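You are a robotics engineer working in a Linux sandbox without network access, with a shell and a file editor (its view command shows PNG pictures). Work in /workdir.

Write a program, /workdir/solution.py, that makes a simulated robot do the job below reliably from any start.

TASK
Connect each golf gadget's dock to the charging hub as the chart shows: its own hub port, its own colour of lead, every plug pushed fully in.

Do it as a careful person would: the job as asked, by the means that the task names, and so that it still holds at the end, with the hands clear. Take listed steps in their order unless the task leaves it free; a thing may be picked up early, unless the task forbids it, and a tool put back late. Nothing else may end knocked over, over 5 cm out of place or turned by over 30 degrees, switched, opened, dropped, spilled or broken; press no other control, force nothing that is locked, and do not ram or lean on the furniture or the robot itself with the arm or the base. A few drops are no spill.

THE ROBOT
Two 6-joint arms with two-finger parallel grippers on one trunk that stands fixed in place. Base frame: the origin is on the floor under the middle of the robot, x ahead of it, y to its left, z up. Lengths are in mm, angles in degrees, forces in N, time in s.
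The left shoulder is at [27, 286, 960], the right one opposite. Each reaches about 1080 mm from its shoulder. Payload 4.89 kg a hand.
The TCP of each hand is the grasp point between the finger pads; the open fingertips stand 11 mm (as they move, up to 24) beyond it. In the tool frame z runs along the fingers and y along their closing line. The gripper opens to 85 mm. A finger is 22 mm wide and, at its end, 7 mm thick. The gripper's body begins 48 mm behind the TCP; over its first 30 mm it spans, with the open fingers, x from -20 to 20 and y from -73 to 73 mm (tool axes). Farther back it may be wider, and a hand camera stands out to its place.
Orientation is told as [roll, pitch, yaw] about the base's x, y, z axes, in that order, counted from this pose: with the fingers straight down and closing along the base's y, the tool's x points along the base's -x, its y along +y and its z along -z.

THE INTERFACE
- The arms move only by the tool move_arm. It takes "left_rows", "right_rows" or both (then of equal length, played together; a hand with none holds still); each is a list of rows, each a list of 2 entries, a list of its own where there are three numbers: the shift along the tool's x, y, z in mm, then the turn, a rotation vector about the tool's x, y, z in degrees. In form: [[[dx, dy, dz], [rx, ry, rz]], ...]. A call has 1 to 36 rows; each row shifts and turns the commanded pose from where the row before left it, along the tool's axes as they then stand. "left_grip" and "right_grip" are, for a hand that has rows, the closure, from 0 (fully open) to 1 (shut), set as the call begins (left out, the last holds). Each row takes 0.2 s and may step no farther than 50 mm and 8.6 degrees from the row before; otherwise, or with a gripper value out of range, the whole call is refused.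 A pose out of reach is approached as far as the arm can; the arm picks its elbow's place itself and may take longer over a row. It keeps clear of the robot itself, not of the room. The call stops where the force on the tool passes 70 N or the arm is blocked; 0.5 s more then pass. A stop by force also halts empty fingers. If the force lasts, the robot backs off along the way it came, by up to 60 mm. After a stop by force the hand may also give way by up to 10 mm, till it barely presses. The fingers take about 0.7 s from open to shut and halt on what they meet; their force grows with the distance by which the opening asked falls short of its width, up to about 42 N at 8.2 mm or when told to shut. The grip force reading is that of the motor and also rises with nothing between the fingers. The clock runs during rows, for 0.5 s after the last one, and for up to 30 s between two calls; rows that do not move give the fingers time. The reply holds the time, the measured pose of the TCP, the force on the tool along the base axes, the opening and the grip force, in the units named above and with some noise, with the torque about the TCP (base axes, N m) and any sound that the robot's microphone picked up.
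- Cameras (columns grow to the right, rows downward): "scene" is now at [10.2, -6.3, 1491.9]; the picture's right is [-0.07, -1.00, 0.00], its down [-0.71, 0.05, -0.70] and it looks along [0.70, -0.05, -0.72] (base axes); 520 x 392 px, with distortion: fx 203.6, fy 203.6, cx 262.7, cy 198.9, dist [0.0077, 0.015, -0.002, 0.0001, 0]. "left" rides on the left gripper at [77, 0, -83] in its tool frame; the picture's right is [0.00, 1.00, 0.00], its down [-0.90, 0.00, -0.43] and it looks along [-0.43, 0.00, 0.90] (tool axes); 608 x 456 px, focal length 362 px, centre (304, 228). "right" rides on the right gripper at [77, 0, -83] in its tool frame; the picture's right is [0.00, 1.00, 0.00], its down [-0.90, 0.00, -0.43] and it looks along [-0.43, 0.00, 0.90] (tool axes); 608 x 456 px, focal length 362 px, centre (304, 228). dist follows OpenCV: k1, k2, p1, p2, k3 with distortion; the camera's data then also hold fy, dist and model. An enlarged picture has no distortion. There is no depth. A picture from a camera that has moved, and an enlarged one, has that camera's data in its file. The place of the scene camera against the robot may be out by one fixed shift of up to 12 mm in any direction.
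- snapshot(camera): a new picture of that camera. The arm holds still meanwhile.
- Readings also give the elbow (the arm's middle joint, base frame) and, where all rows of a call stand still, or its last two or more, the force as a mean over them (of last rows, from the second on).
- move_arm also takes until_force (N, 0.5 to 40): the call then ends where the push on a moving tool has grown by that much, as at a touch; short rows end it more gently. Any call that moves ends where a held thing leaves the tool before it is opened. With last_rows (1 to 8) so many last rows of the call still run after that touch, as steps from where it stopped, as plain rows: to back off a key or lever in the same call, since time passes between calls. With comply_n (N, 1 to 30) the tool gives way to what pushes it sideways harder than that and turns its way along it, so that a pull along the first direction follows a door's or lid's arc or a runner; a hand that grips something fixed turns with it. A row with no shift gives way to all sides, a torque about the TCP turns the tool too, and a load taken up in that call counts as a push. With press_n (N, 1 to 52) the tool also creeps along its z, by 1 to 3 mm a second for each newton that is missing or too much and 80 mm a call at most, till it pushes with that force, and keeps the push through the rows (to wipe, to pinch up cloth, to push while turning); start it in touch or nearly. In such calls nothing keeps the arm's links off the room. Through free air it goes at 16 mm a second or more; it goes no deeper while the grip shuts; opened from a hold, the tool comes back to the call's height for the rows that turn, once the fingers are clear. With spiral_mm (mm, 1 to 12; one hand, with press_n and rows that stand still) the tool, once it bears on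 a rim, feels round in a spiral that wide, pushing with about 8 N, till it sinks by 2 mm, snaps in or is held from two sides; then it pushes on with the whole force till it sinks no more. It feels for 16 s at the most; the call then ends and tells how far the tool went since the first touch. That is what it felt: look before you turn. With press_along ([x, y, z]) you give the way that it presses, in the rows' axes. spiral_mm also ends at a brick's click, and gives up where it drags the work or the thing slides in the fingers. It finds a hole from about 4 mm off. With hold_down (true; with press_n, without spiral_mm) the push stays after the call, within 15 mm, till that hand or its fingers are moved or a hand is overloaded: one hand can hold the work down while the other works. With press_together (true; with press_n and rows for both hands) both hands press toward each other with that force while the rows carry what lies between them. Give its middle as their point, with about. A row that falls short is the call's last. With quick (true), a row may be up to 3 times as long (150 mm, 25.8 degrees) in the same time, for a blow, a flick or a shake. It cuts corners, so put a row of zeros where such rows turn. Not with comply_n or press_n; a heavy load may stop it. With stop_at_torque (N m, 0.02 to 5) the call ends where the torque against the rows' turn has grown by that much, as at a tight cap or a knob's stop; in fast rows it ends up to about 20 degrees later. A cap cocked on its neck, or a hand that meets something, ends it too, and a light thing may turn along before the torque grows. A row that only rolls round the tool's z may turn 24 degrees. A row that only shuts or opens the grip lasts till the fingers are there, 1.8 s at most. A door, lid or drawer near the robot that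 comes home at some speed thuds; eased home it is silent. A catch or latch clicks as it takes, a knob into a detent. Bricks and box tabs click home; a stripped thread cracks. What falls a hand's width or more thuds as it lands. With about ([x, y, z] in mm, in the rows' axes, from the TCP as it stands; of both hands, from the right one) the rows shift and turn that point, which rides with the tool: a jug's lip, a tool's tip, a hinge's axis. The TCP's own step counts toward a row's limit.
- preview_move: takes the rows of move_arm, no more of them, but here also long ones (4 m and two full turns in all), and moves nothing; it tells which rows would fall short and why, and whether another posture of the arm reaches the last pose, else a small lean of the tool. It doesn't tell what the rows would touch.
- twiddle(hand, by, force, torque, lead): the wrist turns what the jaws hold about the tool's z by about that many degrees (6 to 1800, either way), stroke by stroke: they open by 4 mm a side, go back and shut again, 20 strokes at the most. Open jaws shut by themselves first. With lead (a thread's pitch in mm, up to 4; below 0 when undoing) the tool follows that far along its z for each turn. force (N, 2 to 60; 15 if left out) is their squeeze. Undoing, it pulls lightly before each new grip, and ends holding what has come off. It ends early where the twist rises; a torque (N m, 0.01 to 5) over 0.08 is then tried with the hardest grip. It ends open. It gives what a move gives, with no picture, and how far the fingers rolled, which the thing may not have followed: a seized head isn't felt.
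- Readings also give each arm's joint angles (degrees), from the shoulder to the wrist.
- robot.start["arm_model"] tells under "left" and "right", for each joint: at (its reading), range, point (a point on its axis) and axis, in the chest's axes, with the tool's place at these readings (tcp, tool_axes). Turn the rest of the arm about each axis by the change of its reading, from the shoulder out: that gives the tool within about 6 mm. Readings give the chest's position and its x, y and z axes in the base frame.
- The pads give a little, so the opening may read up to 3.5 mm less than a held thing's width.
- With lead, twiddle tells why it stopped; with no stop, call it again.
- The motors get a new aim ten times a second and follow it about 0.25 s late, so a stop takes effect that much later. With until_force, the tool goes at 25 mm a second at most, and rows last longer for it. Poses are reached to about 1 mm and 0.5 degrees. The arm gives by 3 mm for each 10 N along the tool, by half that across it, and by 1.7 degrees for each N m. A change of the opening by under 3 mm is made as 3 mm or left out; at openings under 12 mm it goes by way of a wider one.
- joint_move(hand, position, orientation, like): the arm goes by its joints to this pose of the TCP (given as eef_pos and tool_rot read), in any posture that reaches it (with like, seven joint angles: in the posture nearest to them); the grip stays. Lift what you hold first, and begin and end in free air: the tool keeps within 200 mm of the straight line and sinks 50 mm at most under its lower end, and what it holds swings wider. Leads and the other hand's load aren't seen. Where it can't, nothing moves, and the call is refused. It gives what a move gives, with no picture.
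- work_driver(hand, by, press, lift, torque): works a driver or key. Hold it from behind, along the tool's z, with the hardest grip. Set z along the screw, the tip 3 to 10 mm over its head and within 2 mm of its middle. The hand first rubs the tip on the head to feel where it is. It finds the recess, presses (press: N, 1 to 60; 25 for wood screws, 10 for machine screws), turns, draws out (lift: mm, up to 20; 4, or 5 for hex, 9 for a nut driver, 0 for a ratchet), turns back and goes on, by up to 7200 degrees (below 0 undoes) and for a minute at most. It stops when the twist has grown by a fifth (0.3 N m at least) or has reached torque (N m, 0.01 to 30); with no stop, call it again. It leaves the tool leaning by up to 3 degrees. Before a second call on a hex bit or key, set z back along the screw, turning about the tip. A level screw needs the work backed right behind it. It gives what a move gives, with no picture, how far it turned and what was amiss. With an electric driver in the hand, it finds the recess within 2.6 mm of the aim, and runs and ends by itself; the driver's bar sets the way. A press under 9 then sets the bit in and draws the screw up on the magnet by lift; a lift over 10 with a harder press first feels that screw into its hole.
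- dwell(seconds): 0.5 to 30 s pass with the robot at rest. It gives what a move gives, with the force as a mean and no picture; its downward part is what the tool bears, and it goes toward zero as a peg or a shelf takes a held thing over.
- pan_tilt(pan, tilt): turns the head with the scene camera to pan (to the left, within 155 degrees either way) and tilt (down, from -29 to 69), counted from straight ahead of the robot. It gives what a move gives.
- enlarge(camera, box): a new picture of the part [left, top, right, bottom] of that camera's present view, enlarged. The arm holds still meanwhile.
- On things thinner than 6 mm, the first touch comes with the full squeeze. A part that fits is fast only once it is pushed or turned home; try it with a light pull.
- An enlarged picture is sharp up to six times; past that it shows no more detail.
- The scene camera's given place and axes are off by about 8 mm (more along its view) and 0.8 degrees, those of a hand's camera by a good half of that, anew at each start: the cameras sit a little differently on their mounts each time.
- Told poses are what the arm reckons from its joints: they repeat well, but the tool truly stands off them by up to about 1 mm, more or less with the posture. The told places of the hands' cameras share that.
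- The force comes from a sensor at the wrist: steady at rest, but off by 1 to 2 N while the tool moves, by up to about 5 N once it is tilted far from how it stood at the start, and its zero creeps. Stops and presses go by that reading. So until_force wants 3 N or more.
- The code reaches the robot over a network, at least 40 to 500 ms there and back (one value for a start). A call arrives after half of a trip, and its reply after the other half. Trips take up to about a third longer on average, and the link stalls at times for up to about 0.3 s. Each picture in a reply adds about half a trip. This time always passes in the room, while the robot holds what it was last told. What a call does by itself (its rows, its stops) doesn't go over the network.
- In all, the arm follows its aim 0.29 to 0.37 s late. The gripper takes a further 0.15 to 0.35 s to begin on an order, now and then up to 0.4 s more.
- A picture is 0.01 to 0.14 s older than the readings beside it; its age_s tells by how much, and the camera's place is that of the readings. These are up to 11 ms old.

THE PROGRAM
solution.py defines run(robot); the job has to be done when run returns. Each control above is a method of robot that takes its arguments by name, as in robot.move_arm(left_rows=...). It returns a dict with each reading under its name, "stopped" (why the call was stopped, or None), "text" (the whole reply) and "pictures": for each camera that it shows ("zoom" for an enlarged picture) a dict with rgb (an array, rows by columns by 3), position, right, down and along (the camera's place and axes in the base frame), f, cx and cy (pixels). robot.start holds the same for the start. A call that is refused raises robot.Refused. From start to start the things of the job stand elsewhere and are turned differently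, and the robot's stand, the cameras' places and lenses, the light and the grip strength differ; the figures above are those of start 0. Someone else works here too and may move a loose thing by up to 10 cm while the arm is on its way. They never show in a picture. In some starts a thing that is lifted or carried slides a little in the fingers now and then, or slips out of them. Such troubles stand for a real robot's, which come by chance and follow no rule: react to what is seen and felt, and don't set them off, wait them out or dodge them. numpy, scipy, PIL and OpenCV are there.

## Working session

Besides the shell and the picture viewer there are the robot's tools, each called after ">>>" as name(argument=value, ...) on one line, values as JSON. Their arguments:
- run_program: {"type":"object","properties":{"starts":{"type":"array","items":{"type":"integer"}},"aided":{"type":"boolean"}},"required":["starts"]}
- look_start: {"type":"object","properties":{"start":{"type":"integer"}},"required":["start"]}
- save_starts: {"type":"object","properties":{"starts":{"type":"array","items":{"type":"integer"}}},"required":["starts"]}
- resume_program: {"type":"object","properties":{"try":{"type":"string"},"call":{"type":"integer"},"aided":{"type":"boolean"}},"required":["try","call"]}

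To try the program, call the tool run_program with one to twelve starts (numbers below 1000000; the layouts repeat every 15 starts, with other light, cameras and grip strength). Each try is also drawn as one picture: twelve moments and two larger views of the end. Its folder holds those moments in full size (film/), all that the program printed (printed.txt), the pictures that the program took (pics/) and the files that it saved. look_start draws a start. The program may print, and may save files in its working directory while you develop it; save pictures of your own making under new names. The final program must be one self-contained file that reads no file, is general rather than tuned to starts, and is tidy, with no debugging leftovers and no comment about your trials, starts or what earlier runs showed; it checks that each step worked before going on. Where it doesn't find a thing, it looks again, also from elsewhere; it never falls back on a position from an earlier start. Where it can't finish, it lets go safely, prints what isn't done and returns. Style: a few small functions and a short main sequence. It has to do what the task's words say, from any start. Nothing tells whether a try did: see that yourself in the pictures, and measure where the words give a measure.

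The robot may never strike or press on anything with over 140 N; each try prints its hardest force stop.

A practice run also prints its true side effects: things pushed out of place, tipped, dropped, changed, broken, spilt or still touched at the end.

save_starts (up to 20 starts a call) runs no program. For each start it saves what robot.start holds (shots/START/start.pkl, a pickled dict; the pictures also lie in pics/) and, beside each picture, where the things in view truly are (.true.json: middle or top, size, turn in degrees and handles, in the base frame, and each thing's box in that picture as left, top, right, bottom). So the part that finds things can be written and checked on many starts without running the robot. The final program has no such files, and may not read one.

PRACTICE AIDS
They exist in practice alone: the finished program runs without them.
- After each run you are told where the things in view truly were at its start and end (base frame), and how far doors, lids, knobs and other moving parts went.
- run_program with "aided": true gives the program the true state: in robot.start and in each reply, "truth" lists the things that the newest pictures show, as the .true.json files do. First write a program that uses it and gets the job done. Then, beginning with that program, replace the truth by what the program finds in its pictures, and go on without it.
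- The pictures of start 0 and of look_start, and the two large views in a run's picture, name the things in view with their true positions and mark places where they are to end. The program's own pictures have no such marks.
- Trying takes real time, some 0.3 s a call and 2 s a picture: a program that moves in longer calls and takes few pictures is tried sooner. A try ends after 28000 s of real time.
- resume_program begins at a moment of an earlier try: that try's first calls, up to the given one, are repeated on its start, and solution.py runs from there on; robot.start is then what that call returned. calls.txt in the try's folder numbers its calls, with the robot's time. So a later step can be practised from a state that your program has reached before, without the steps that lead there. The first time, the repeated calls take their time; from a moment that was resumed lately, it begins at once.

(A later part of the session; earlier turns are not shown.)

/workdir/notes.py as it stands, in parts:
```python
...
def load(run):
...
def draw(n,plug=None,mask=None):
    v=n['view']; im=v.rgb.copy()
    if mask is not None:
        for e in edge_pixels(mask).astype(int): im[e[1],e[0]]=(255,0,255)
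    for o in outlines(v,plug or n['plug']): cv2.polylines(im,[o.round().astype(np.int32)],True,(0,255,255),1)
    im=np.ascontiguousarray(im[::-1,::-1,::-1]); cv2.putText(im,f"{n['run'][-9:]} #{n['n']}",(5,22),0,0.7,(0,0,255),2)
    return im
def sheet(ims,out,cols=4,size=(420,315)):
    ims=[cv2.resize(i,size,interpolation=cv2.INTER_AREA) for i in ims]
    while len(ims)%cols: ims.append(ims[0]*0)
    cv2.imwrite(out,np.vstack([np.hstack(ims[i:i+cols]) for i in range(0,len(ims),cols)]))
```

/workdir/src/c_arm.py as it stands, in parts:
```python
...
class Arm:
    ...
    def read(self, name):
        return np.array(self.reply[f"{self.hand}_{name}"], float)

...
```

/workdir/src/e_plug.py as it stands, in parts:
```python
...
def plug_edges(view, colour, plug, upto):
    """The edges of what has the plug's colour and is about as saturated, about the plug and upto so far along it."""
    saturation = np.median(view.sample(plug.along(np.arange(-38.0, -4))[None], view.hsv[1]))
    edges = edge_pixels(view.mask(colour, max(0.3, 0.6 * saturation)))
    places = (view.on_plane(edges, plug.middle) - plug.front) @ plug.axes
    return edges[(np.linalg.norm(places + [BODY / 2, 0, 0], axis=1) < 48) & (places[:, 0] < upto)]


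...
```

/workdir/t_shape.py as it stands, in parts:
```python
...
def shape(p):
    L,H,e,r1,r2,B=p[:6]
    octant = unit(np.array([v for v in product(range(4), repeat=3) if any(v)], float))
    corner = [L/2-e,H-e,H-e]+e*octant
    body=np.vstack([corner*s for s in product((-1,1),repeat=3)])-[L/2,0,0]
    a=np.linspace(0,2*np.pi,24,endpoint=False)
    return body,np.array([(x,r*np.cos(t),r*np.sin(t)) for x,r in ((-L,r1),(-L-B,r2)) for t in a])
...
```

>>> run_program(starts=[16,17,18,19,21,24,25,27,28,29], aided=true)

```text
start 16: the program ran to its end; ended at 820 s after 309 calls; force stops 0; side effects: none; picture: runs/014_start16/film.png
truly, at the start (base frame, mm): red lead middle [850.0, 181.0, 743.0]; red plug middle [743.0, 169.0, 746.0], turned -95.0 degrees; red plug middle [739.0, 122.0, 746.0], turned -95.0 degrees; green lead middle [804.0, -345.0, 743.0]; green plug middle [691.0, -392.0, 746.0], turned -56.0 degrees; green plug middle [717.0, -431.0, 746.0], turned -56.0 degrees; blue lead middle [831.0, 315.0, 743.0]; blue plug middle [714.0, 279.0, 746.0], turned -62.0 degrees; blue plug middle [736.0, 238.0, 746.0], turned -62.0 degrees; purple lead middle [817.0, -320.0, 745.0]; purple plug middle [702.0, -273.0, 746.0], turned -96.0 degrees; purple plug middle [697.0, -320.0, 746.0], turned -96.0 degrees; yellow lead middle [884.0, -521.0, 743.0]; yellow plug middle [762.0, -504.0, 746.0], turned -87.0 degrees; yellow plug middle [765.0, -551.0, 746.0], turned -87.0 degrees
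truly, at the end (base frame, mm): red lead middle [726.0, 61.0, 765.0]; red plug middle [860.0, 113.0, 816.0], turned -121.0 degrees; green lead middle [716.0, -18.0, 770.0]; green plug middle [775.0, 28.0, 761.0], turned 90.0 degrees; blue lead middle [715.0, -72.0, 762.0]; blue plug middle [775.0, -140.0, 761.0], turned 90.0 degrees; purple lead middle [710.0, -106.0, 768.0]; purple plug middle [860.0, -156.0, 816.0], turned 90.0 degrees; purple plug middle [775.0, -14.0, 761.0], turned 90.0 degrees; yellow lead middle [712.0, -197.0, 765.0]; yellow plug middle [859.0, -239.0, 816.0], turned 89.0 degrees; yellow plug middle [774.0, -98.0, 761.0], turned 91.0 degrees
All leads are connected.

start 17: the program ran to its end; ended at 765 s after 306 calls; force stops 0; side effects: none; picture: runs/014_start17/film.png
truly, at the start (base frame, mm): red lead middle [867.0, 326.0, 743.0]; red plug middle [748.0, 353.0, 746.0], turned -92.0 degrees; red plug middle [746.0, 306.0, 746.0], turned -92.0 degrees; green lead middle [769.0, -371.0, 743.0]; green plug middle [678.0, -288.0, 746.0], turned -121.0 degrees; green plug middle [654.0, -328.0, 746.0], turned -121.0 degrees; blue lead middle [783.0, 403.0, 743.0]; blue plug middle [663.0, 386.0, 746.0], turned -74.0 degrees; blue plug middle [676.0, 341.0, 746.0], turned -74.0 degrees; purple lead middle [828.0, -257.0, 743.0]; purple plug middle [740.0, -172.0, 746.0], turned -123.0 degrees; purple plug middle [715.0, -212.0, 746.0], turned -123.0 degrees; yellow lead middle [809.0, -516.0, 743.0]; yellow plug middle [717.0, -436.0, 746.0], turned -120.0 degrees; yellow plug middle [693.0, -476.0, 746.0], turned -120.0 degrees
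truly, at the end (base frame, mm): red lead middle [687.0, 152.0, 765.0]; red plug middle [810.0, 213.0, 816.0], turned 90.0 degrees; red plug middle [725.0, 44.0, 761.0], turned 89.0 degrees; green lead middle [660.0, 127.0, 776.0]; green plug middle [725.0, 128.0, 761.0], turned 90.0 degrees; green plug middle [810.0, 116.0, 816.0], turned -90.0 degrees; blue lead middle [670.0, 35.0, 764.0]; blue plug middle [810.0, 30.0, 816.0], turned -90.0 degrees; blue plug middle [725.0, -40.0, 761.0], turned 90.0 degrees; purple lead middle [660.0, -10.0, 770.0]; purple plug middle [810.0, -56.0, 816.0], turned 90.0 degrees; purple plug middle [725.0, 86.0, 761.0], turned 90.0 degrees; yellow lead middle [675.0, -103.0, 768.0]; yellow plug middle [725.0, 2.0, 761.0], turned 91.0 degrees; yellow plug middle [810.0, -139.0, 816.0], turned 37.0 degrees
All leads are connected.

start 18: the program ran to its end; ended at 1391 s after 493 calls; force stops 0; side effects: none; picture: runs/014_start18/film.png
truly, at the start (base frame, mm): red lead middle [768.0, 242.0, 743.0]; red plug middle [693.0, 308.0, 746.0], turned -120.0 degrees; red plug middle [669.0, 267.0, 746.0], turned -120.0 degrees; green lead middle [815.0, -319.0, 743.0]; green plug middle [693.0, -309.0, 746.0], turned -84.0 degrees; green plug middle [698.0, -356.0, 746.0], turned -84.0 degrees; blue lead middle [871.0, 402.0, 743.0]; blue plug middle [750.0, 423.0, 746.0], turned -89.0 degrees; blue plug middle [751.0, 376.0, 746.0], turned -89.0 degrees; purple lead middle [779.0, -191.0, 743.0]; purple plug middle [691.0, -104.0, 746.0], turned -120.0 degrees; purple plug middle [668.0, -145.0, 746.0], turned -120.0 degrees; yellow lead middle [974.0, -501.0, 743.0]
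truly, at the end (base frame, mm): red lead middle [674.0, 146.0, 764.0]; red plug middle [810.0, 213.0, 816.0], turned 90.0 degrees; green lead middle [660.0, 109.0, 777.0]; green plug middle [810.0, 116.0, 816.0], turned -90.0 degrees; green plug middle [725.0, 128.0, 761.0], turned 90.0 degrees; blue lead middle [664.0, 29.0, 763.0]; blue plug middle [725.0, -40.0, 761.0], turned 90.0 degrees; purple lead middle [663.0, -8.0, 766.0]; purple plug middle [810.0, -56.0, 816.0], turned 90.0 degrees; purple plug middle [725.0, 86.0, 761.0], turned 23.0 degrees; yellow lead middle [690.0, -89.0, 768.0]; yellow plug middle [810.0, -139.0, 816.0], turned 90.0 degrees; yellow plug middle [724.0, 1.0, 761.0], turned 92.0 degrees
All leads are connected.

start 19: the program ran to its end; ended at 1041 s after 343 calls; force stops 0; side effects: none; picture: runs/014_start19/film.png
truly, at the start (base frame, mm): red lead middle [814.0, 312.0, 743.0]; red plug middle [691.0, 304.0, 746.0], turned -75.0 degrees; red plug middle [703.0, 258.0, 746.0], turned -75.0 degrees; green lead middle [780.0, -337.0, 743.0]; green plug middle [660.0, -312.0, 746.0], turned -91.0 degrees; green plug middle [660.0, -359.0, 746.0], turned -91.0 degrees; blue lead middle [916.0, 454.0, 743.0]; blue plug middle [796.0, 428.0, 746.0], turned -67.0 degrees; purple lead middle [964.0, -199.0, 743.0]; purple plug middle [839.0, -206.0, 746.0], turned -66.0 degrees; purple plug middle [858.0, -249.0, 746.0], turned -66.0 degrees; yellow lead middle [890.0, -401.0, 743.0]; yellow plug middle [774.0, -440.0, 746.0], turned -60.0 degrees; yellow plug middle [798.0, -481.0, 746.0], turned -60.0 degrees
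truly, at the end (base frame, mm): red lead middle [663.0, 153.0, 765.0]; red plug middle [810.0, 213.0, 816.0], turned 90.0 degrees; green lead middle [666.0, 84.0, 769.0]; green plug middle [725.0, 128.0, 761.0], turned 90.0 degrees; blue lead middle [666.0, 16.0, 761.0]; blue plug middle [725.0, -40.0, 761.0], turned 90.0 degrees; purple lead middle [662.0, 0.0, 765.0]; purple plug middle [810.0, -56.0, 816.0], turned 90.0 degrees; purple plug middle [725.0, 86.0, 761.0], turned 89.0 degrees; yellow lead middle [662.0, -95.0, 765.0]; yellow plug middle [810.0, -139.0, 816.0], turned 90.0 degrees; yellow plug middle [725.0, 2.0, 761.0], turned 90.0 degrees
All leads are connected.

start 21: the program ran to its end; ended at 1303 s after 415 calls; force stops 0; side effects: none; picture: runs/014_start21/film.png
truly, at the start (base frame, mm): red lead middle [853.0, 322.0, 743.0]; red plug middle [730.0, 322.0, 746.0], turned -79.0 degrees; red plug middle [739.0, 276.0, 746.0], turned -79.0 degrees; green lead middle [803.0, -228.0, 743.0]; green plug middle [680.0, -243.0, 746.0], turned -64.0 degrees; green plug middle [700.0, -285.0, 746.0], turned -64.0 degrees; blue lead middle [958.0, 456.0, 743.0]; blue plug middle [836.0, 467.0, 746.0], turned -85.0 degrees; blue plug middle [841.0, 420.0, 746.0], turned -85.0 degrees; purple lead middle [834.0, -207.0, 745.0]; purple plug middle [748.0, -115.0, 746.0], turned -106.0 degrees; purple plug middle [735.0, -160.0, 746.0], turned -106.0 degrees; yellow lead middle [796.0, -391.0, 743.0]; yellow plug middle [678.0, -423.0, 746.0], turned -64.0 degrees; yellow plug middle [699.0, -465.0, 746.0], turned -64.0 degrees
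truly, at the end (base frame, mm): red lead middle [666.0, 160.0, 764.0]; red plug middle [810.0, 213.0, 816.0], turned 90.0 degrees; green lead middle [668.0, 140.0, 772.0]; green plug middle [810.0, 116.0, 816.0], turned -90.0 degrees; green plug middle [725.0, 128.0, 761.0], turned -90.0 degrees; blue lead middle [669.0, 37.0, 762.0]; blue plug middle [725.0, -40.0, 761.0], turned 90.0 degrees; blue plug middle [810.0, 30.0, 816.0], turned 90.0 degrees; purple lead middle [685.0, -8.0, 778.0]; purple plug middle [810.0, -56.0, 816.0], turned -91.0 degrees; purple plug middle [725.0, 86.0, 761.0], turned -157.0 degrees; yellow lead middle [658.0, -86.0, 779.0]; yellow plug middle [810.0, -139.0, 816.0], turned 89.0 degrees; yellow plug middle [725.0, 2.0, 761.0], turned 91.0 degrees
All leads are connected.

start 24: the program ran to its end; ended at 2810 s after 858 calls; force stops 0; side effects: dock lead green a on the floor; dock lead green b on the floor; picture: runs/014_start24/film.png
truly, at the start (base frame, mm): red lead middle [782.0, 280.0, 743.0]; red plug middle [668.0, 246.0, 746.0], turned -70.0 degrees; red plug middle [685.0, 202.0, 746.0], turned -70.0 degrees; green lead middle [761.0, -206.0, 743.0]; green plug middle [649.0, -245.0, 746.0], turned -58.0 degrees; green plug middle [675.0, -285.0, 746.0], turned -58.0 degrees; blue lead middle [879.0, 408.0, 743.0]; blue plug middle [770.0, 464.0, 746.0], turned -106.0 degrees; blue plug middle [756.0, 419.0, 746.0], turned -106.0 degrees; purple lead middle [775.0, -205.0, 745.0]; purple plug middle [660.0, -152.0, 746.0], turned -84.0 degrees; purple plug middle [665.0, -199.0, 747.0], turned -84.0 degrees; yellow lead middle [881.0, -362.0, 743.0]; yellow plug middle [769.0, -411.0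, 746.0], turned -55.0 degrees; yellow plug middle [796.0, -450.0, 746.0], turned -55.0 degrees
truly, at the end (base frame, mm): red lead middle [672.0, 163.0, 764.0]; red plug middle [810.0, 213.0, 816.0], turned -90.0 degrees; green lead middle [623.0, 230.0, 22.0]; green plug middle [497.0, 278.0, 9.0], turned -139.0 degrees; blue lead middle [692.0, 54.0, 787.0]; blue plug middle [725.0, -40.0, 761.0], turned 89.0 degrees; purple lead middle [683.0, 29.0, 843.0]; purple plug middle [807.0, -55.0, 816.0], turned 86.0 degrees; purple plug middle [724.0, 86.0, 762.0], turned 79.0 degrees; yellow lead middle [664.0, -81.0, 786.0]; yellow plug middle [809.0, -139.0, 815.0], turned 89.0 degrees; yellow plug middle [723.0, 1.0, 761.0], turned 93.0 degrees
Not connected: green

start 25: the program ran to its end; ended at 889 s after 339 calls; force stops 0; side effects: none; picture: runs/014_start25/film.png
truly, at the start (base frame, mm): red lead middle [780.0, 357.0, 743.0]; red plug middle [658.0, 382.0, 746.0], turned -87.0 degrees; red plug middle [661.0, 336.0, 746.0], turned -87.0 degrees; green lead middle [1000.0, -355.0, 743.0]; green plug middle [879.0, -333.0, 746.0], turned -89.0 degrees; green plug middle [880.0, -380.0, 746.0], turned -89.0 degrees; blue lead middle [924.0, 424.0, 743.0]; blue plug middle [805.0, 450.0, 746.0], turned -92.0 degrees; blue plug middle [803.0, 403.0, 746.0], turned -92.0 degrees; purple lead middle [825.0, -221.0, 743.0]; purple plug middle [779.0, -115.0, 746.0], turned -92.0 degrees; purple plug middle [778.0, -161.0, 746.0], turned -92.0 degrees; yellow lead middle [824.0, -392.0, 743.0]; yellow plug middle [752.0, -290.0, 746.0], turned -126.0 degrees; yellow plug middle [725.0, -328.0, 746.0], turned -126.0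 degrees
truly, at the end (base frame, mm): red lead middle [673.0, 162.0, 764.0]; red plug middle [810.0, 213.0, 816.0], turned -90.0 degrees; red plug middle [725.0, 44.0, 761.0], turned 90.0 degrees; green lead middle [659.0, 122.0, 776.0]; green plug middle [724.0, 128.0, 762.0], turned 90.0 degrees; green plug middle [810.0, 116.0, 816.0], turned -90.0 degrees; blue lead middle [673.0, 38.0, 767.0]; blue plug middle [810.0, 30.0, 816.0], turned -90.0 degrees; blue plug middle [725.0, -40.0, 761.0], turned 90.0 degrees; purple lead middle [679.0, -23.0, 764.0]; purple plug middle [725.0, 86.0, 761.0], turned 90.0 degrees; purple plug middle [810.0, -56.0, 816.0], turned -90.0 degrees; yellow lead middle [660.0, -89.0, 766.0]; yellow plug middle [810.0, -139.0, 816.0], turned 90.0 degrees; yellow plug middle [725.0, 2.0, 761.0], turned 91.0 degrees
All leads are connected.

start 27: the program ran to its end; ended at 1114 s after 393 calls; force stops 0; side effects: none; picture: runs/014_start27/film.png
truly, at the start (base frame, mm): red lead middle [850.0, 308.0, 743.0]; red plug middle [750.0, 262.0, 746.0], turned -74.0 degrees; red plug middle [764.0, 217.0, 746.0], turned -74.0 degrees; green lead middle [778.0, -277.0, 743.0]; green plug middle [665.0, -228.0, 746.0], turned -103.0 degrees; green plug middle [655.0, -274.0, 746.0], turned -103.0 degrees; blue lead middle [805.0, 408.0, 743.0]; blue plug middle [684.0, 426.0, 746.0], turned -88.0 degrees; blue plug middle [686.0, 379.0, 746.0], turned -88.0 degrees; purple lead middle [757.0, -166.0, 743.0]; purple plug middle [641.0, -128.0, 746.0], turned -67.0 degrees; purple plug middle [659.0, -171.0, 746.0], turned -67.0 degrees; yellow lead middle [828.0, -315.0, 743.0]; yellow plug middle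 [706.0, -312.0, 747.0], turned -78.0 degrees; yellow plug middle [713.0, -358.0, 746.0], turned -81.0 degrees
truly, at the end (base frame, mm): red lead middle [665.0, 138.0, 767.0]; red plug middle [810.0, 213.0, 816.0], turned 90.0 degrees; green lead middle [660.0, 96.0, 773.0]; green plug middle [725.0, 128.0, 761.0], turned 90.0 degrees; blue lead middle [663.0, 29.0, 763.0]; blue plug middle [725.0, -40.0, 761.0], turned 90.0 degrees; purple lead middle [667.0, 12.0, 777.0]; purple plug middle [809.0, -56.0, 815.0], turned 147.0 degrees; purple plug middle [724.0, 86.0, 761.0], turned 177.0 degrees; yellow lead middle [686.0, -95.0, 767.0]; yellow plug middle [725.0, 2.0, 761.0], turned 91.0 degrees; yellow plug middle [810.0, -139.0, 816.0], turned 89.0 degrees
All leads are connected.

start 28: the program ran to its end; ended at 967 s after 337 calls; force stops 0; side effects: none; picture: runs/014_start28/film.png
truly, at the start (base frame, mm): red lead middle [1004.0, 215.0, 743.0]; red plug middle [885.0, 242.0, 746.0], turned -92.0 degrees; red plug middle [883.0, 195.0, 746.0], turned -92.0 degrees; green lead middle [775.0, -386.0, 743.0]; green plug middle [660.0, -344.0, 746.0], turned -99.0 degrees; green plug middle [653.0, -390.0, 746.0], turned -99.0 degrees; blue lead middle [809.0, 256.0, 743.0]; blue plug middle [698.0, 264.0, 746.0], turned -102.0 degrees; blue plug middle [688.0, 218.0, 746.0], turned -102.0 degrees; purple lead middle [963.0, -301.0, 743.0]; purple plug middle [839.0, -302.0, 746.0], turned -75.0 degrees; purple plug middle [851.0, -347.0, 746.0], turned -75.0 degrees; yellow lead middle [906.0, -606.0, 743.0]; yellow plug middle [794.0, -558.0, 746.0], turned -102.0 degrees; yellow plug middle [784.0, -604.0,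 746.0], turned -102.0 degrees
truly, at the end (base frame, mm): red lead middle [665.0, 52.0, 762.0]; red plug middle [725.0, -56.0, 761.0], turned 89.0 degrees; red plug middle [810.0, 113.0, 816.0], turned 90.0 degrees; green lead middle [659.0, 27.0, 776.0]; green plug middle [724.0, 28.0, 761.0], turned 90.0 degrees; blue lead middle [658.0, -88.0, 765.0]; blue plug middle [725.0, -140.0, 761.0], turned 90.0 degrees; purple lead middle [670.0, -95.0, 778.0]; purple plug middle [809.0, -156.0, 815.0], turned -91.0 degrees; purple plug middle [725.0, -14.0, 761.0], turned 0.0 degrees; yellow lead middle [685.0, -195.0, 767.0]; yellow plug middle [725.0, -98.0, 761.0], turned 91.0 degrees; yellow plug middle [810.0, -239.0, 816.0], turned 90.0 degrees
All leads are connected.

start 29: the program ran to its end; ended at 1466 s after 577 calls; force stops 0; side effects: none; picture: runs/014_start29/film.png
truly, at the start (base frame, mm): red lead middle [818.0, 347.0, 743.0]; red plug middle [697.0, 381.0, 746.0], turned -85.0 degrees; red plug middle [702.0, 334.0, 746.0], turned -85.0 degrees; green lead middle [760.0, -359.0, 743.0]; green plug middle [650.0, -311.0, 746.0], turned -108.0 degrees; green plug middle [635.0, -356.0, 746.0], turned -108.0 degrees; blue lead middle [891.0, 430.0, 743.0]; blue plug middle [769.0, 431.0, 746.0], turned -80.0 degrees; blue plug middle [777.0, 385.0, 746.0], turned -80.0 degrees; purple lead middle [816.0, -83.0, 764.0]; purple plug middle [764.0, -138.0, 746.0], turned -82.0 degrees; purple plug middle [770.0, -184.0, 746.0], turned -82.0 degrees; yellow lead middle [858.0, -304.0, 743.0]; yellow plug middle [736.0, -294.0, 746.0], turned -84.0 degrees; yellow plug middle [741.0, -341.0, 746.0], turned -84.0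 degrees
truly, at the end (base frame, mm): red lead middle [677.0, 158.0, 768.0]; red plug middle [810.0, 213.0, 816.0], turned -151.0 degrees; green lead middle [675.0, 72.0, 769.0]; green plug middle [810.0, 116.0, 816.0], turned 90.0 degrees; green plug middle [725.0, 128.0, 761.0], turned 90.0 degrees; blue lead middle [665.0, 29.0, 762.0]; blue plug middle [725.0, -40.0, 761.0], turned 90.0 degrees; blue plug middle [810.0, 30.0, 816.0], turned 90.0 degrees; purple lead middle [686.0, -37.0, 765.0]; purple plug middle [809.0, -56.0, 816.0], turned 89.0 degrees; purple plug middle [725.0, 86.0, 761.0], turned 90.0 degrees; yellow lead middle [675.0, -93.0, 776.0]; yellow plug middle [810.0, -139.0, 816.0], turned -90.0 degrees; yellow plug middle [725.0, 2.0, 761.0], turned -89.0 degrees
All leads are connected.
```

```bash
cd /workdir; mkdir -p bak && cp -r src bak/src_014; python3 summ.py runs/014_start* 2>&1 | fold -w 230; grep -h -E "^match|in front (purple|green)" runs/014_start*/debug.txt | paste - - - - | cut -c1-150
```

```text
014_start16 r2: T p p S32 | r5: T p S20 | y3: T p S20 g-0.2/0.7 | y9: T i+4 p S20 | b4: T p p S32 | b7: T p p S32 | p1: T h0.7 p p S32 | p8: T p p S32 | g0: T p S20 | g6: T p S20 g-0.2/0.7 g+2.0/0.5 g-0.4/0.7 CHK | real 1290.1

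014_start17 r2: T p p S32 | r5: T p p S32 | y3: T p p S32 | y9: T p p S32 | b4: T p p S32 | b7: T p S20 | p1: T p S20 | p8: T p S20 | g0: T p p S32 | g6: T p S20 g-0.3/0.6 CHK | real 1257.7

014_start18 (clear) | r2: T p S20 | r5: T p S20 | y3: T R | y3: T p p S32 | y9: T | y9: T | y9: T | y9: p S20 g-0.3/0.7 | y9: T R | y9: T h0.6 i+4 p p S32 | b4: T p S20 | b7: T p S20 | p1: T p p S32 | p8: T p p S32 | g0: T h0.7 p 
S20 | g6: T i?0.4 | g6: T i?0.4 | g6: T i?0.4 | g6: p S20 | g6: T p p S32 g-0.5/0.5 g-1.1/0.8 g-0.1/0.8 g-0.3/0.7 CHK | real 2132.8

014_start19 r2: T p p S32 | r5: T p S20 | y3: T p S20 | y9: T p S20 | b4: T i+5 R | b4: T p p S32 | b7: T i-4 p S20 | p1: T i+3 R | p1: T p S20 | p8: T p p S32 | g0: T p S20 | g6: T i-4 p S20 g+0.2/0.5 g-0.2/0.7 CHK | real 1593.5

014_start21 (clear) | (clear) | r2: T p S20 | r5: T p S20 | y3: T p S20 | y9: T i+3 p S20 | b4: T p S20 | b7: T p p S32 | p1: T p p S32 | p8: T p p S32 | g0: T p S20 | g6: T h0.6 | g6: T h0.6 | g6: T | g6: i+4 i-4 p S20 | g6: T p 
S20 CHK | real 2009.4

014_start24 (clear) | r2: T i-3 p S20 | r5: T p p S32 | y3: T p S20 | y9: T p S20 | b4: T p S20 | b7: T p p S32 | p1: T touch | p1: T p S20 | p8: T p p S32 | g0: T h0.2 | g0: T h0.2 | g0: T h0.2 | g0: T snag | g0: T h0.2 | g0: T h
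0.4 | g0: T h0.3 | g0: N T i?0.4 | g0: N N N T snag | g0: T h0.7 snag snag | g0: T snag | g0: T h0.7 p p S32 g+1.1/0.4 g-0.3/0.8 g-0.3/0.7 CHK | g6: T h0.2 | g6: T h0.2 | g6: T h0.2 | g6: snag | g0: T snag | g0: T snag | g0: T sna
g | g0: T snag | g0: T h0.7 snag | g0: T snag | g0: T snag | g0: T g-0.4/0.6 g-0.7/0.8 g-0.1/0.6 CHK | g0: T snag | g0: T snag | g0: T snag | g0: T | g0: T h0.7 i+3 snag | g0: T snag | g0: T h0.7 snag | g0: T i+3 snag | g0: T i+3 
snag | g0: T i+6 snag | g0: T i+4 snag | g0: T R g-0.8/0.7 g+0.5/0.5 g-1.1/0.8 g-0.9/0.7 CHK | real 5072.2

014_start25 (clear) | r2: T p p S32 | r5: T p p S32 | y3: T i+3 p p S32 | y9: T i+3 p S20 | b4: T p p S32 | b7: T p p S32 | p1: T p S20 | p8: T i+3 p p S32 | g0: T p p S32 | g6: T p p S32 g-2.7/0.4 g+0.7/0.5 CHK | real 1445.5

014_start27 (clear) | r2: T i+3 p p S32 | r5: T p p S32 | y3: T p S20 | y9: T p p S32 | b4: T p p S32 | b7: T p p S32 | p1: T i-12 R | p1: T p p p p p p p p S32 | p8: T R | p8: T p S20 | g0: T p S20 | g6: T i?0.4 | g6: T i+3 p S20
 g-0.7/0.5 g+1.1/0.5 g+1.5/0.5 CHK | real 1749.5

014_start28 r2: Tb R | r2: T p S20 | r5: T p S20 | y3: T p S20 | y9: T p p S32 | b4: T p S20 | b7: T p p S32 | p1: T R | p1: T p p S32 | p8: T i-4 p p S32 | g0: T h0.6 i-3 p S20 | g6: T p S20 g-0.7/0.6 g-0.1/0.8 g-0.3/0.6 g-0.1/0.
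7 g-0.8/0.7 CHK | real 1548.5

014_start29 (clear) | r2: T p p S32 | r5: T p S20 | y3: T p S20 g-0.6/0.7 | y9: N T h0.2 | y9: N T h0.2 | y9: T h0.3 | y9: h0.6 i-3 p p p snag FAIL R | y3: T i-3 p S20 | y9: T R | y9: T i+3 R | y9: T R | y9: T R | y9: T h0.7 i+3 R
 | y9: T h0.6 | b4: T p S20 | b7: T p p S32 | p1: T h0.7 p S20 | p8: T p S20 | g0: T p p S32 | g6: T p p S32 g+0.3/0.5 CHK | y9: T R | y9: T h0.7 R | y9: T R | y9: T h0.7 i+3 i-4 p p S32 g+0.3/0.5 CHK | real 2380.9

match 4.6 0.2 (2, 0, 4, 1, 3)	match 4.3 1.2 (5, 6, 7, 8, 9)	in front purple 0	in front green 0
match 4.8 0.2 (2, 0, 4, 1, 3)	match 4.3 1.3 (5, 6, 7, 8, 9)	in front purple 0	in front green 0
match 4.7 0.2 (2, 0, 4, 1, 3)	match 4.3 1.2 (5, 6, 7, 8, 9)	in front purple 793	in front green 0
match 4.8 0.2 (2, 0, 4, 1, 3)	match 4.5 1.4 (5, 6, 7, 8, 9)	in front purple 0	in front green 0
match 4.7 0.2 (2, 0, 4, 1, 3)	match 4.2 1.2 (5, 6, 7, 8, 9)	in front purple 416	in front green 446
match 4.7 0.2 (2, 0, 4, 1, 3)	match 4.4 1.4 (5, 6, 7, 8, 9)	in front purple 46	in front green 88
match 4.8 0.2 (2, 0, 4, 1, 3)	match 4.4 1.3 (5, 6, 7, 8, 9)	in front purple 315	in front green 0
match 4.8 0.2 (2, 0, 4, 1, 3)	match 4.4 1.4 (5, 6, 7, 8, 9)	in front purple 693	in front green 0
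match 4.7 0.2 (2, 0, 4, 1, 3)	match 4.5 1.4 (5, 6, 7, 8, 9)	in front purple 0	in front green 0
match 4.7 0.2 (2, 0, 4, 1, 3)	match 4.5 1.3 (5, 6, 7, 8, 9)	in front purple 330	in front green 0
```

View /workdir/runs/014_start24/film.png

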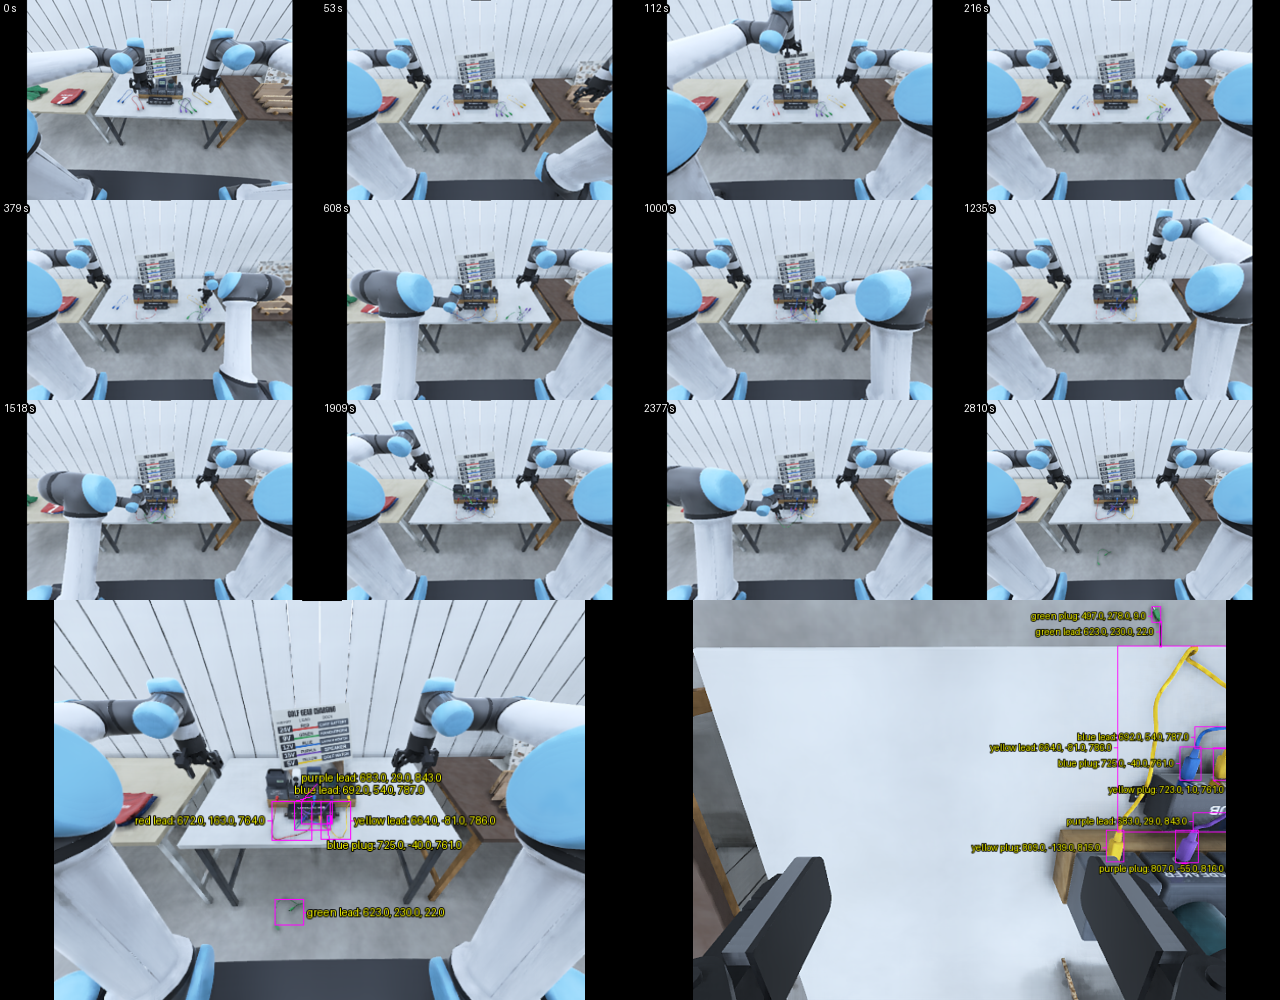

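```bash
cd /workdir && cat > ov.py <<'EOF'
# ov.py run first last [hand] : overview snapshots between two calls
import sys,re,cv2,numpy as np,glob
run,a,b=sys.argv[1],int(sys.argv[2]),int(sys.argv[3]); hand=sys.argv[4] if len(sys.argv)>4 else ''
step=int(sys.argv[5]) if len(sys.argv)>5 else 1
ims=[]
for f in sorted(glob.glob(f'runs/{run}/pics/*.png'),key=lambda f:int(f.split('/')[-1].split('_')[0])):
    n,k=f.split('/')[-1][:-4].split('_')
    im=None
    if a<=int(n)<=b and (k==hand or (hand in('','both') and k in('left','right'))): im=cv2.imread(f)[::-1,::-1].copy()
    if a<=int(n)<=b and hand=='scene' and k=='zoom':
        im=cv2.imread(f)
        if im.shape[1]!=520: im=None
    if im is not None: cv2.putText(im,n,(5,22),0,0.8,(0,0,255),2); ims.append(im)
ims=ims[::step][:9]; print(len(ims))
ims=[cv2.resize(i,(540,405)) for i in ims]
while len(ims)%3: ims.append(ims[0]*0)
cv2.imwrite('v/ov.png',np.vstack([np.hstack(ims[i:i+3]) for i in range(0,len(ims),3)]))
EOF
grep -n -E "^==|choices|^ take|^ rest|^ far|hover|truth" runs/014_start24/debug.txt | awk '!s[$0]++' | cut -c1-210 | grep -v "^[0-9]*:      truth" | sed -n '1,8p;38,75p'; grep -E "snapshot" runs/014_start24/debug.txt | grep right | head -20 | awk '{printf "%s ",$1}'; python3 ov.py 014_start24 55 330 right
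```

```text
63: choices [(1, [-88.0, -287.0, 5.0], 212, 1.5, 0), (81, [-88.0, -287.0, 5.0], 212, 1.5, None), (1, [-63.0, -327.0, 5.0], 212, 1.5, 0), (81, [-63.0, -327.0, 5.0], 212, 1.5, None)]
64: take right [655.7, -241.5, 765.7] [-148.0, 10.0, 0.0] 0
69:   hover [-92.0, -289.6, 5.3] [211.9, -0.4, -7.1] 0.8
81: rest [-108.7, -306.0, 28.5] 128.1
82: far [40.3, -520.9, 7.8] -55.9
96:== red 2
99: choices [(1, [-73.0, 201.0, 6.0], 201, 1.5, 2), (81, [-73.0, 201.0, 6.0], 201, 1.5, None), (1, [-57.0, 157.0, 7.0], 201, 1.5, 2), (81, [-57.0, 157.0, 7.0], 201, 1.5, None)]
100: take left [689.2, 202.1, 767.3] [-158.8, 10.0, 0.0] 0
352: choices [(64, [-6.0, -523.0, 5.0], 317, 5.0, 1), (144, [-6.0, -523.0, 5.0], 317, 5.0, None), (2, [-2.0, -490.0, 5.0], 320, 1.5, 1), (82, [-2.0, -490.0, 5.0], 320, 1.5, None)]
353: take right [729.8, -443.5, 766.0] [-39.7, 10.0, 0.0] 0
358:   hover [-5.2, -491.8, 7.1] [320.7, 3.1, -4.4] 0.9
369: far [-28.2, -294.5, 7.8] -79.8
388:== purple 8
391: choices [(121, [-61.0, -321.0, 5.0], 299, 5.0, 8), (196, [-61.0, -321.0, 5.0], 299, 5.0, None)]
392: take right [671.3, -267.5, 770.4] [-61.3, 24.0, 0.0] 0
397:   hover [-63.5, -322.9, 9.3] [300.4, -6.2, -26.3] 1.0
427:== green 0
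430: choices [(147, [-131.0, -177.0, 5.0], 217, 5.0, 0), (227, [-131.0, -177.0, 5.0], 217, 5.0, None), (3, [-52.0, -227.0, 5.0], 244, 1.5, 0), (83, [-52.0, -227.0, 5.0], 244, 1.5, None)]
431: take right [689.1, -178.7, 766.0] [-115.9, 10.0, 0.0] 0
436:   hover [-57.1, -231.6, 7.1] [257.5, -2.3, -9.3] 0.2
440:== green 0
443: choices [(147, [-131.0, -177.0, 3.0], 220, 5.0, 0), (227, [-131.0, -177.0, 3.0], 220, 5.0, None), (63, [-52.0, -227.0, 5.0], 244, 5.0, 0), (143, [-52.0, -227.0, 5.0], 244, 5.0, None)]
444: take right [689.0, -179.1, 769.6] [-115.8, 10.0, 0.0] 0
449:   hover [-57.2, -231.3, 7.3] [256.2, 0.6, -9.5] 0.2
453:== green 0
456: choices [(149, [-131.0, -177.0, 5.0], 217, 5.0, 0), (229, [-131.0, -177.0, 5.0], 217, 5.0, None), (124, [-52.0, -227.0, 5.0], 244, 1.5, 0), (204, [-52.0, -227.0, 5.0], 244, 1.5, None)]
457: take right [688.8, -178.7, 765.9] [-115.7, 10.0, 0.0] 0
462:   hover [-57.0, -230.4, 8.7] [255.6, -2.9, -10.0] 0.2
466:== green 0
469: choices [(155, [-131.0, -178.0, 5.0], 217, 5.0, 0), (235, [-131.0, -178.0, 5.0], 217, 5.0, None)]
470: take right [612.2, -131.0, 769.5] [-142.7, 10.0, 0.0] 0
475:   hover [-134.6, -179.9, 6.1] [217.5, -1.5, -2.7] 0.9
485: far [-39.0, -274.6, 7.8] -81.8
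491:== green 0
494: choices [(177, [-147.0, -178.0, 5.0], 175, 5.0, 0), (257, [-147.0, -178.0, 5.0], 175, 5.0, None), (3, [-26.0, -227.0, 5.0], 232, 1.5, 0), (83, [-26.0, -227.0, 5.0], 232, 1.5, None)]
495: take right [716.0, -179.2, 766.0] [-128.3, 10.0, 0.0] 0
500:   hover [-31.6, -229.3, 10.5] [242.9, 18.5, -8.8] 0.2
504:== green 0
507: choices [(62, [-26.0, -227.0, 5.0], 231, 5.0, 0), (142, [-26.0, -227.0, 5.0], 231, 5.0, None)]
508: take right [716.2, -179.5, 769.6] [-128.9, 10.0, 0.0] 0
513:   hover [-30.7, -230.1, 12.3] [241.5, -4.3, -40.9] 0.4
517:== green 0
520: choices [(122, [-26.0, -227.0, 5.0], 232, 1.5, 0), (202, [-26.0, -227.0, 5.0], 232, 1.5, None)]
521: take right [716.3, -179.4, 765.9] [-128.3, 10.0, 0.0] 0
526:   hover [-32.3, -229.2, 10.3] [249.0, 18.6, -8.5] 0.3
530:== green 0
#20 #22 #24 #26 #28 #30 #50 #53 #76 #79 #104 #129 #153 #177 #202 #225 #237 #261 #285 #292 9
```

View /workdir/v/ov.png

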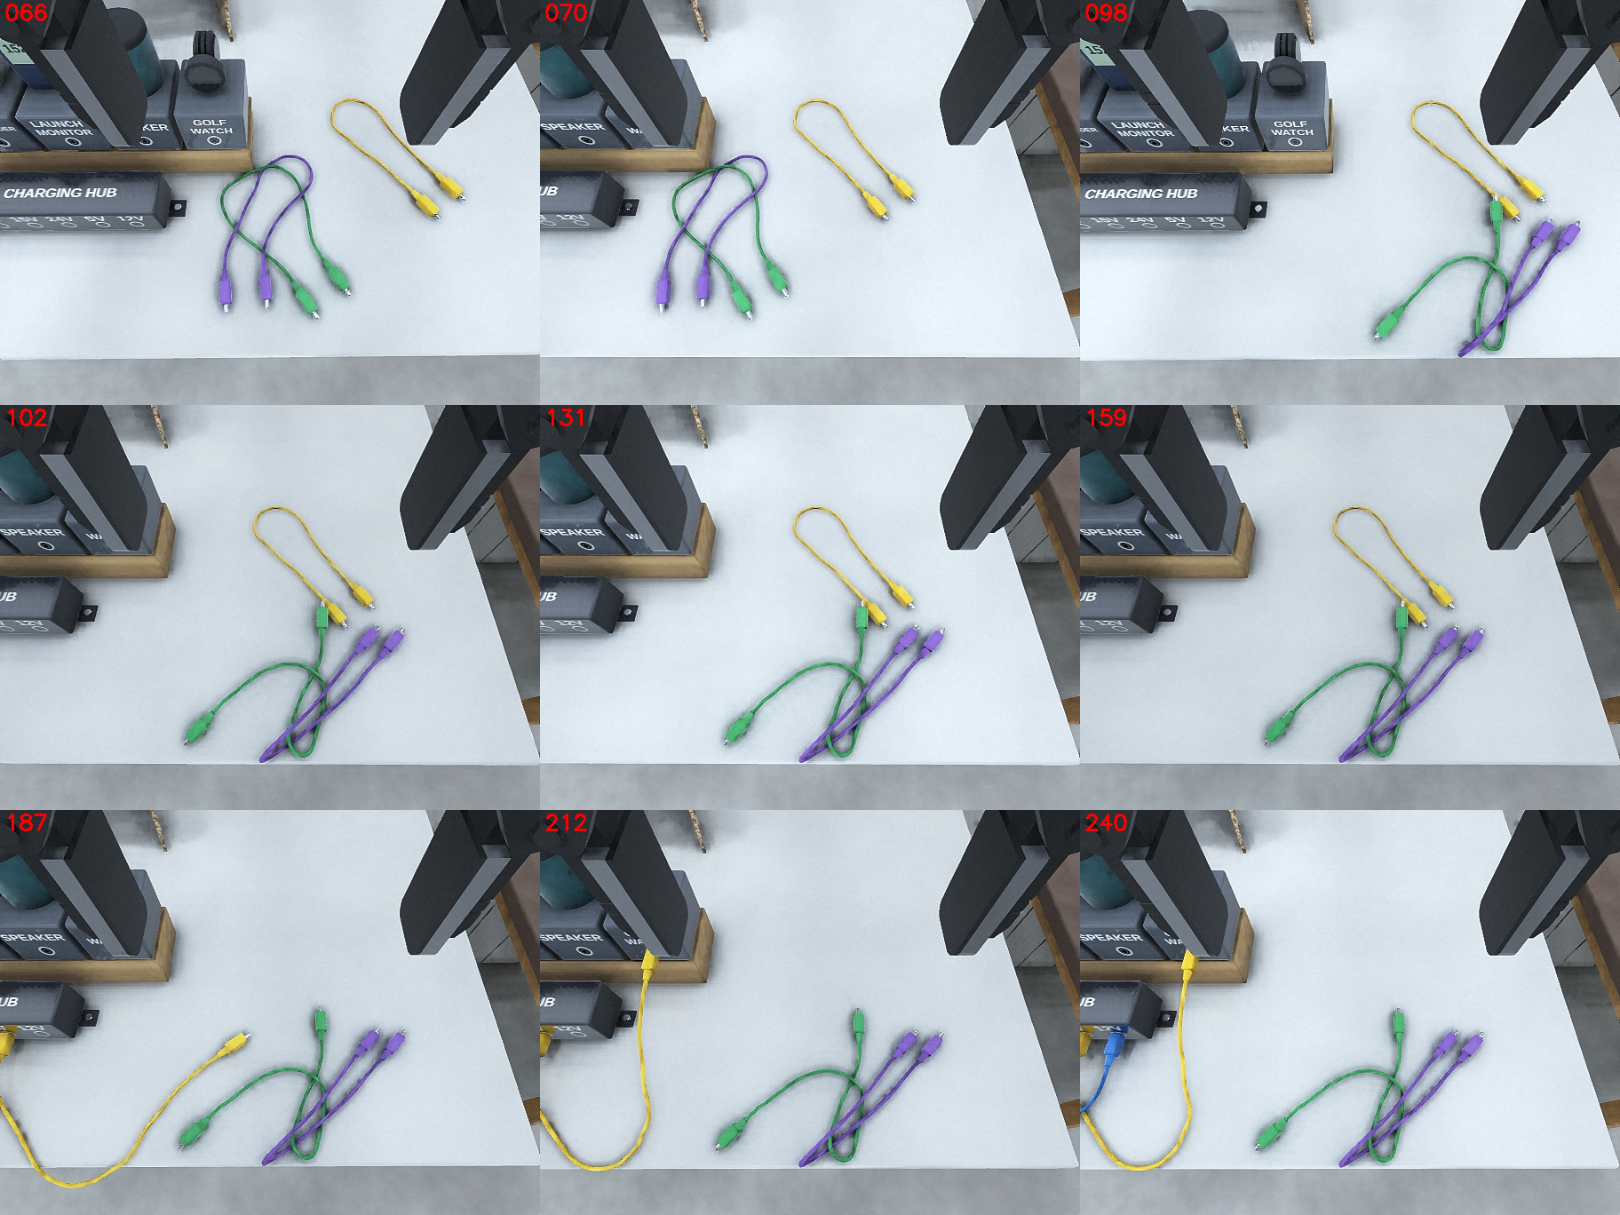

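```bash
cd /workdir && cat > t_bad.py <<'EOF'
from notes import *
import re
ims=[]
kind=sys.argv[1]; lim=float(sys.argv[2])
for r in sys.argv[3:]:
    L=open(r+'/debug.txt').read().split('\n'); N=load(r); bad=[]
    for i,l in enumerate(L):
        if l.startswith('   '+kind) and float(l.split()[-1])<=lim: bad.append(int(L[i-1].split()[0][1:]))
    last=-99
    for b in bad:
        if b-last>25:
            g=[n for n in N if n['n']==b and n['kind']==kind]
            for n in g:
                v=n['view']; e=plug_edges(v,n['colour'],n['plug'],28); v.rgb=v.rgb.copy()
                for p in e.astype(int): v.rgb[p[1],p[0]]=(255,0,255)
                ims.append(draw(n))
        last=b
print(len(ims)); sheet(ims[:16],'v/m1.png')
EOF
python3 t_bad.py hover 0.6 runs/014_start24 runs/014_start29 runs/014_start21
```

```text
10
```

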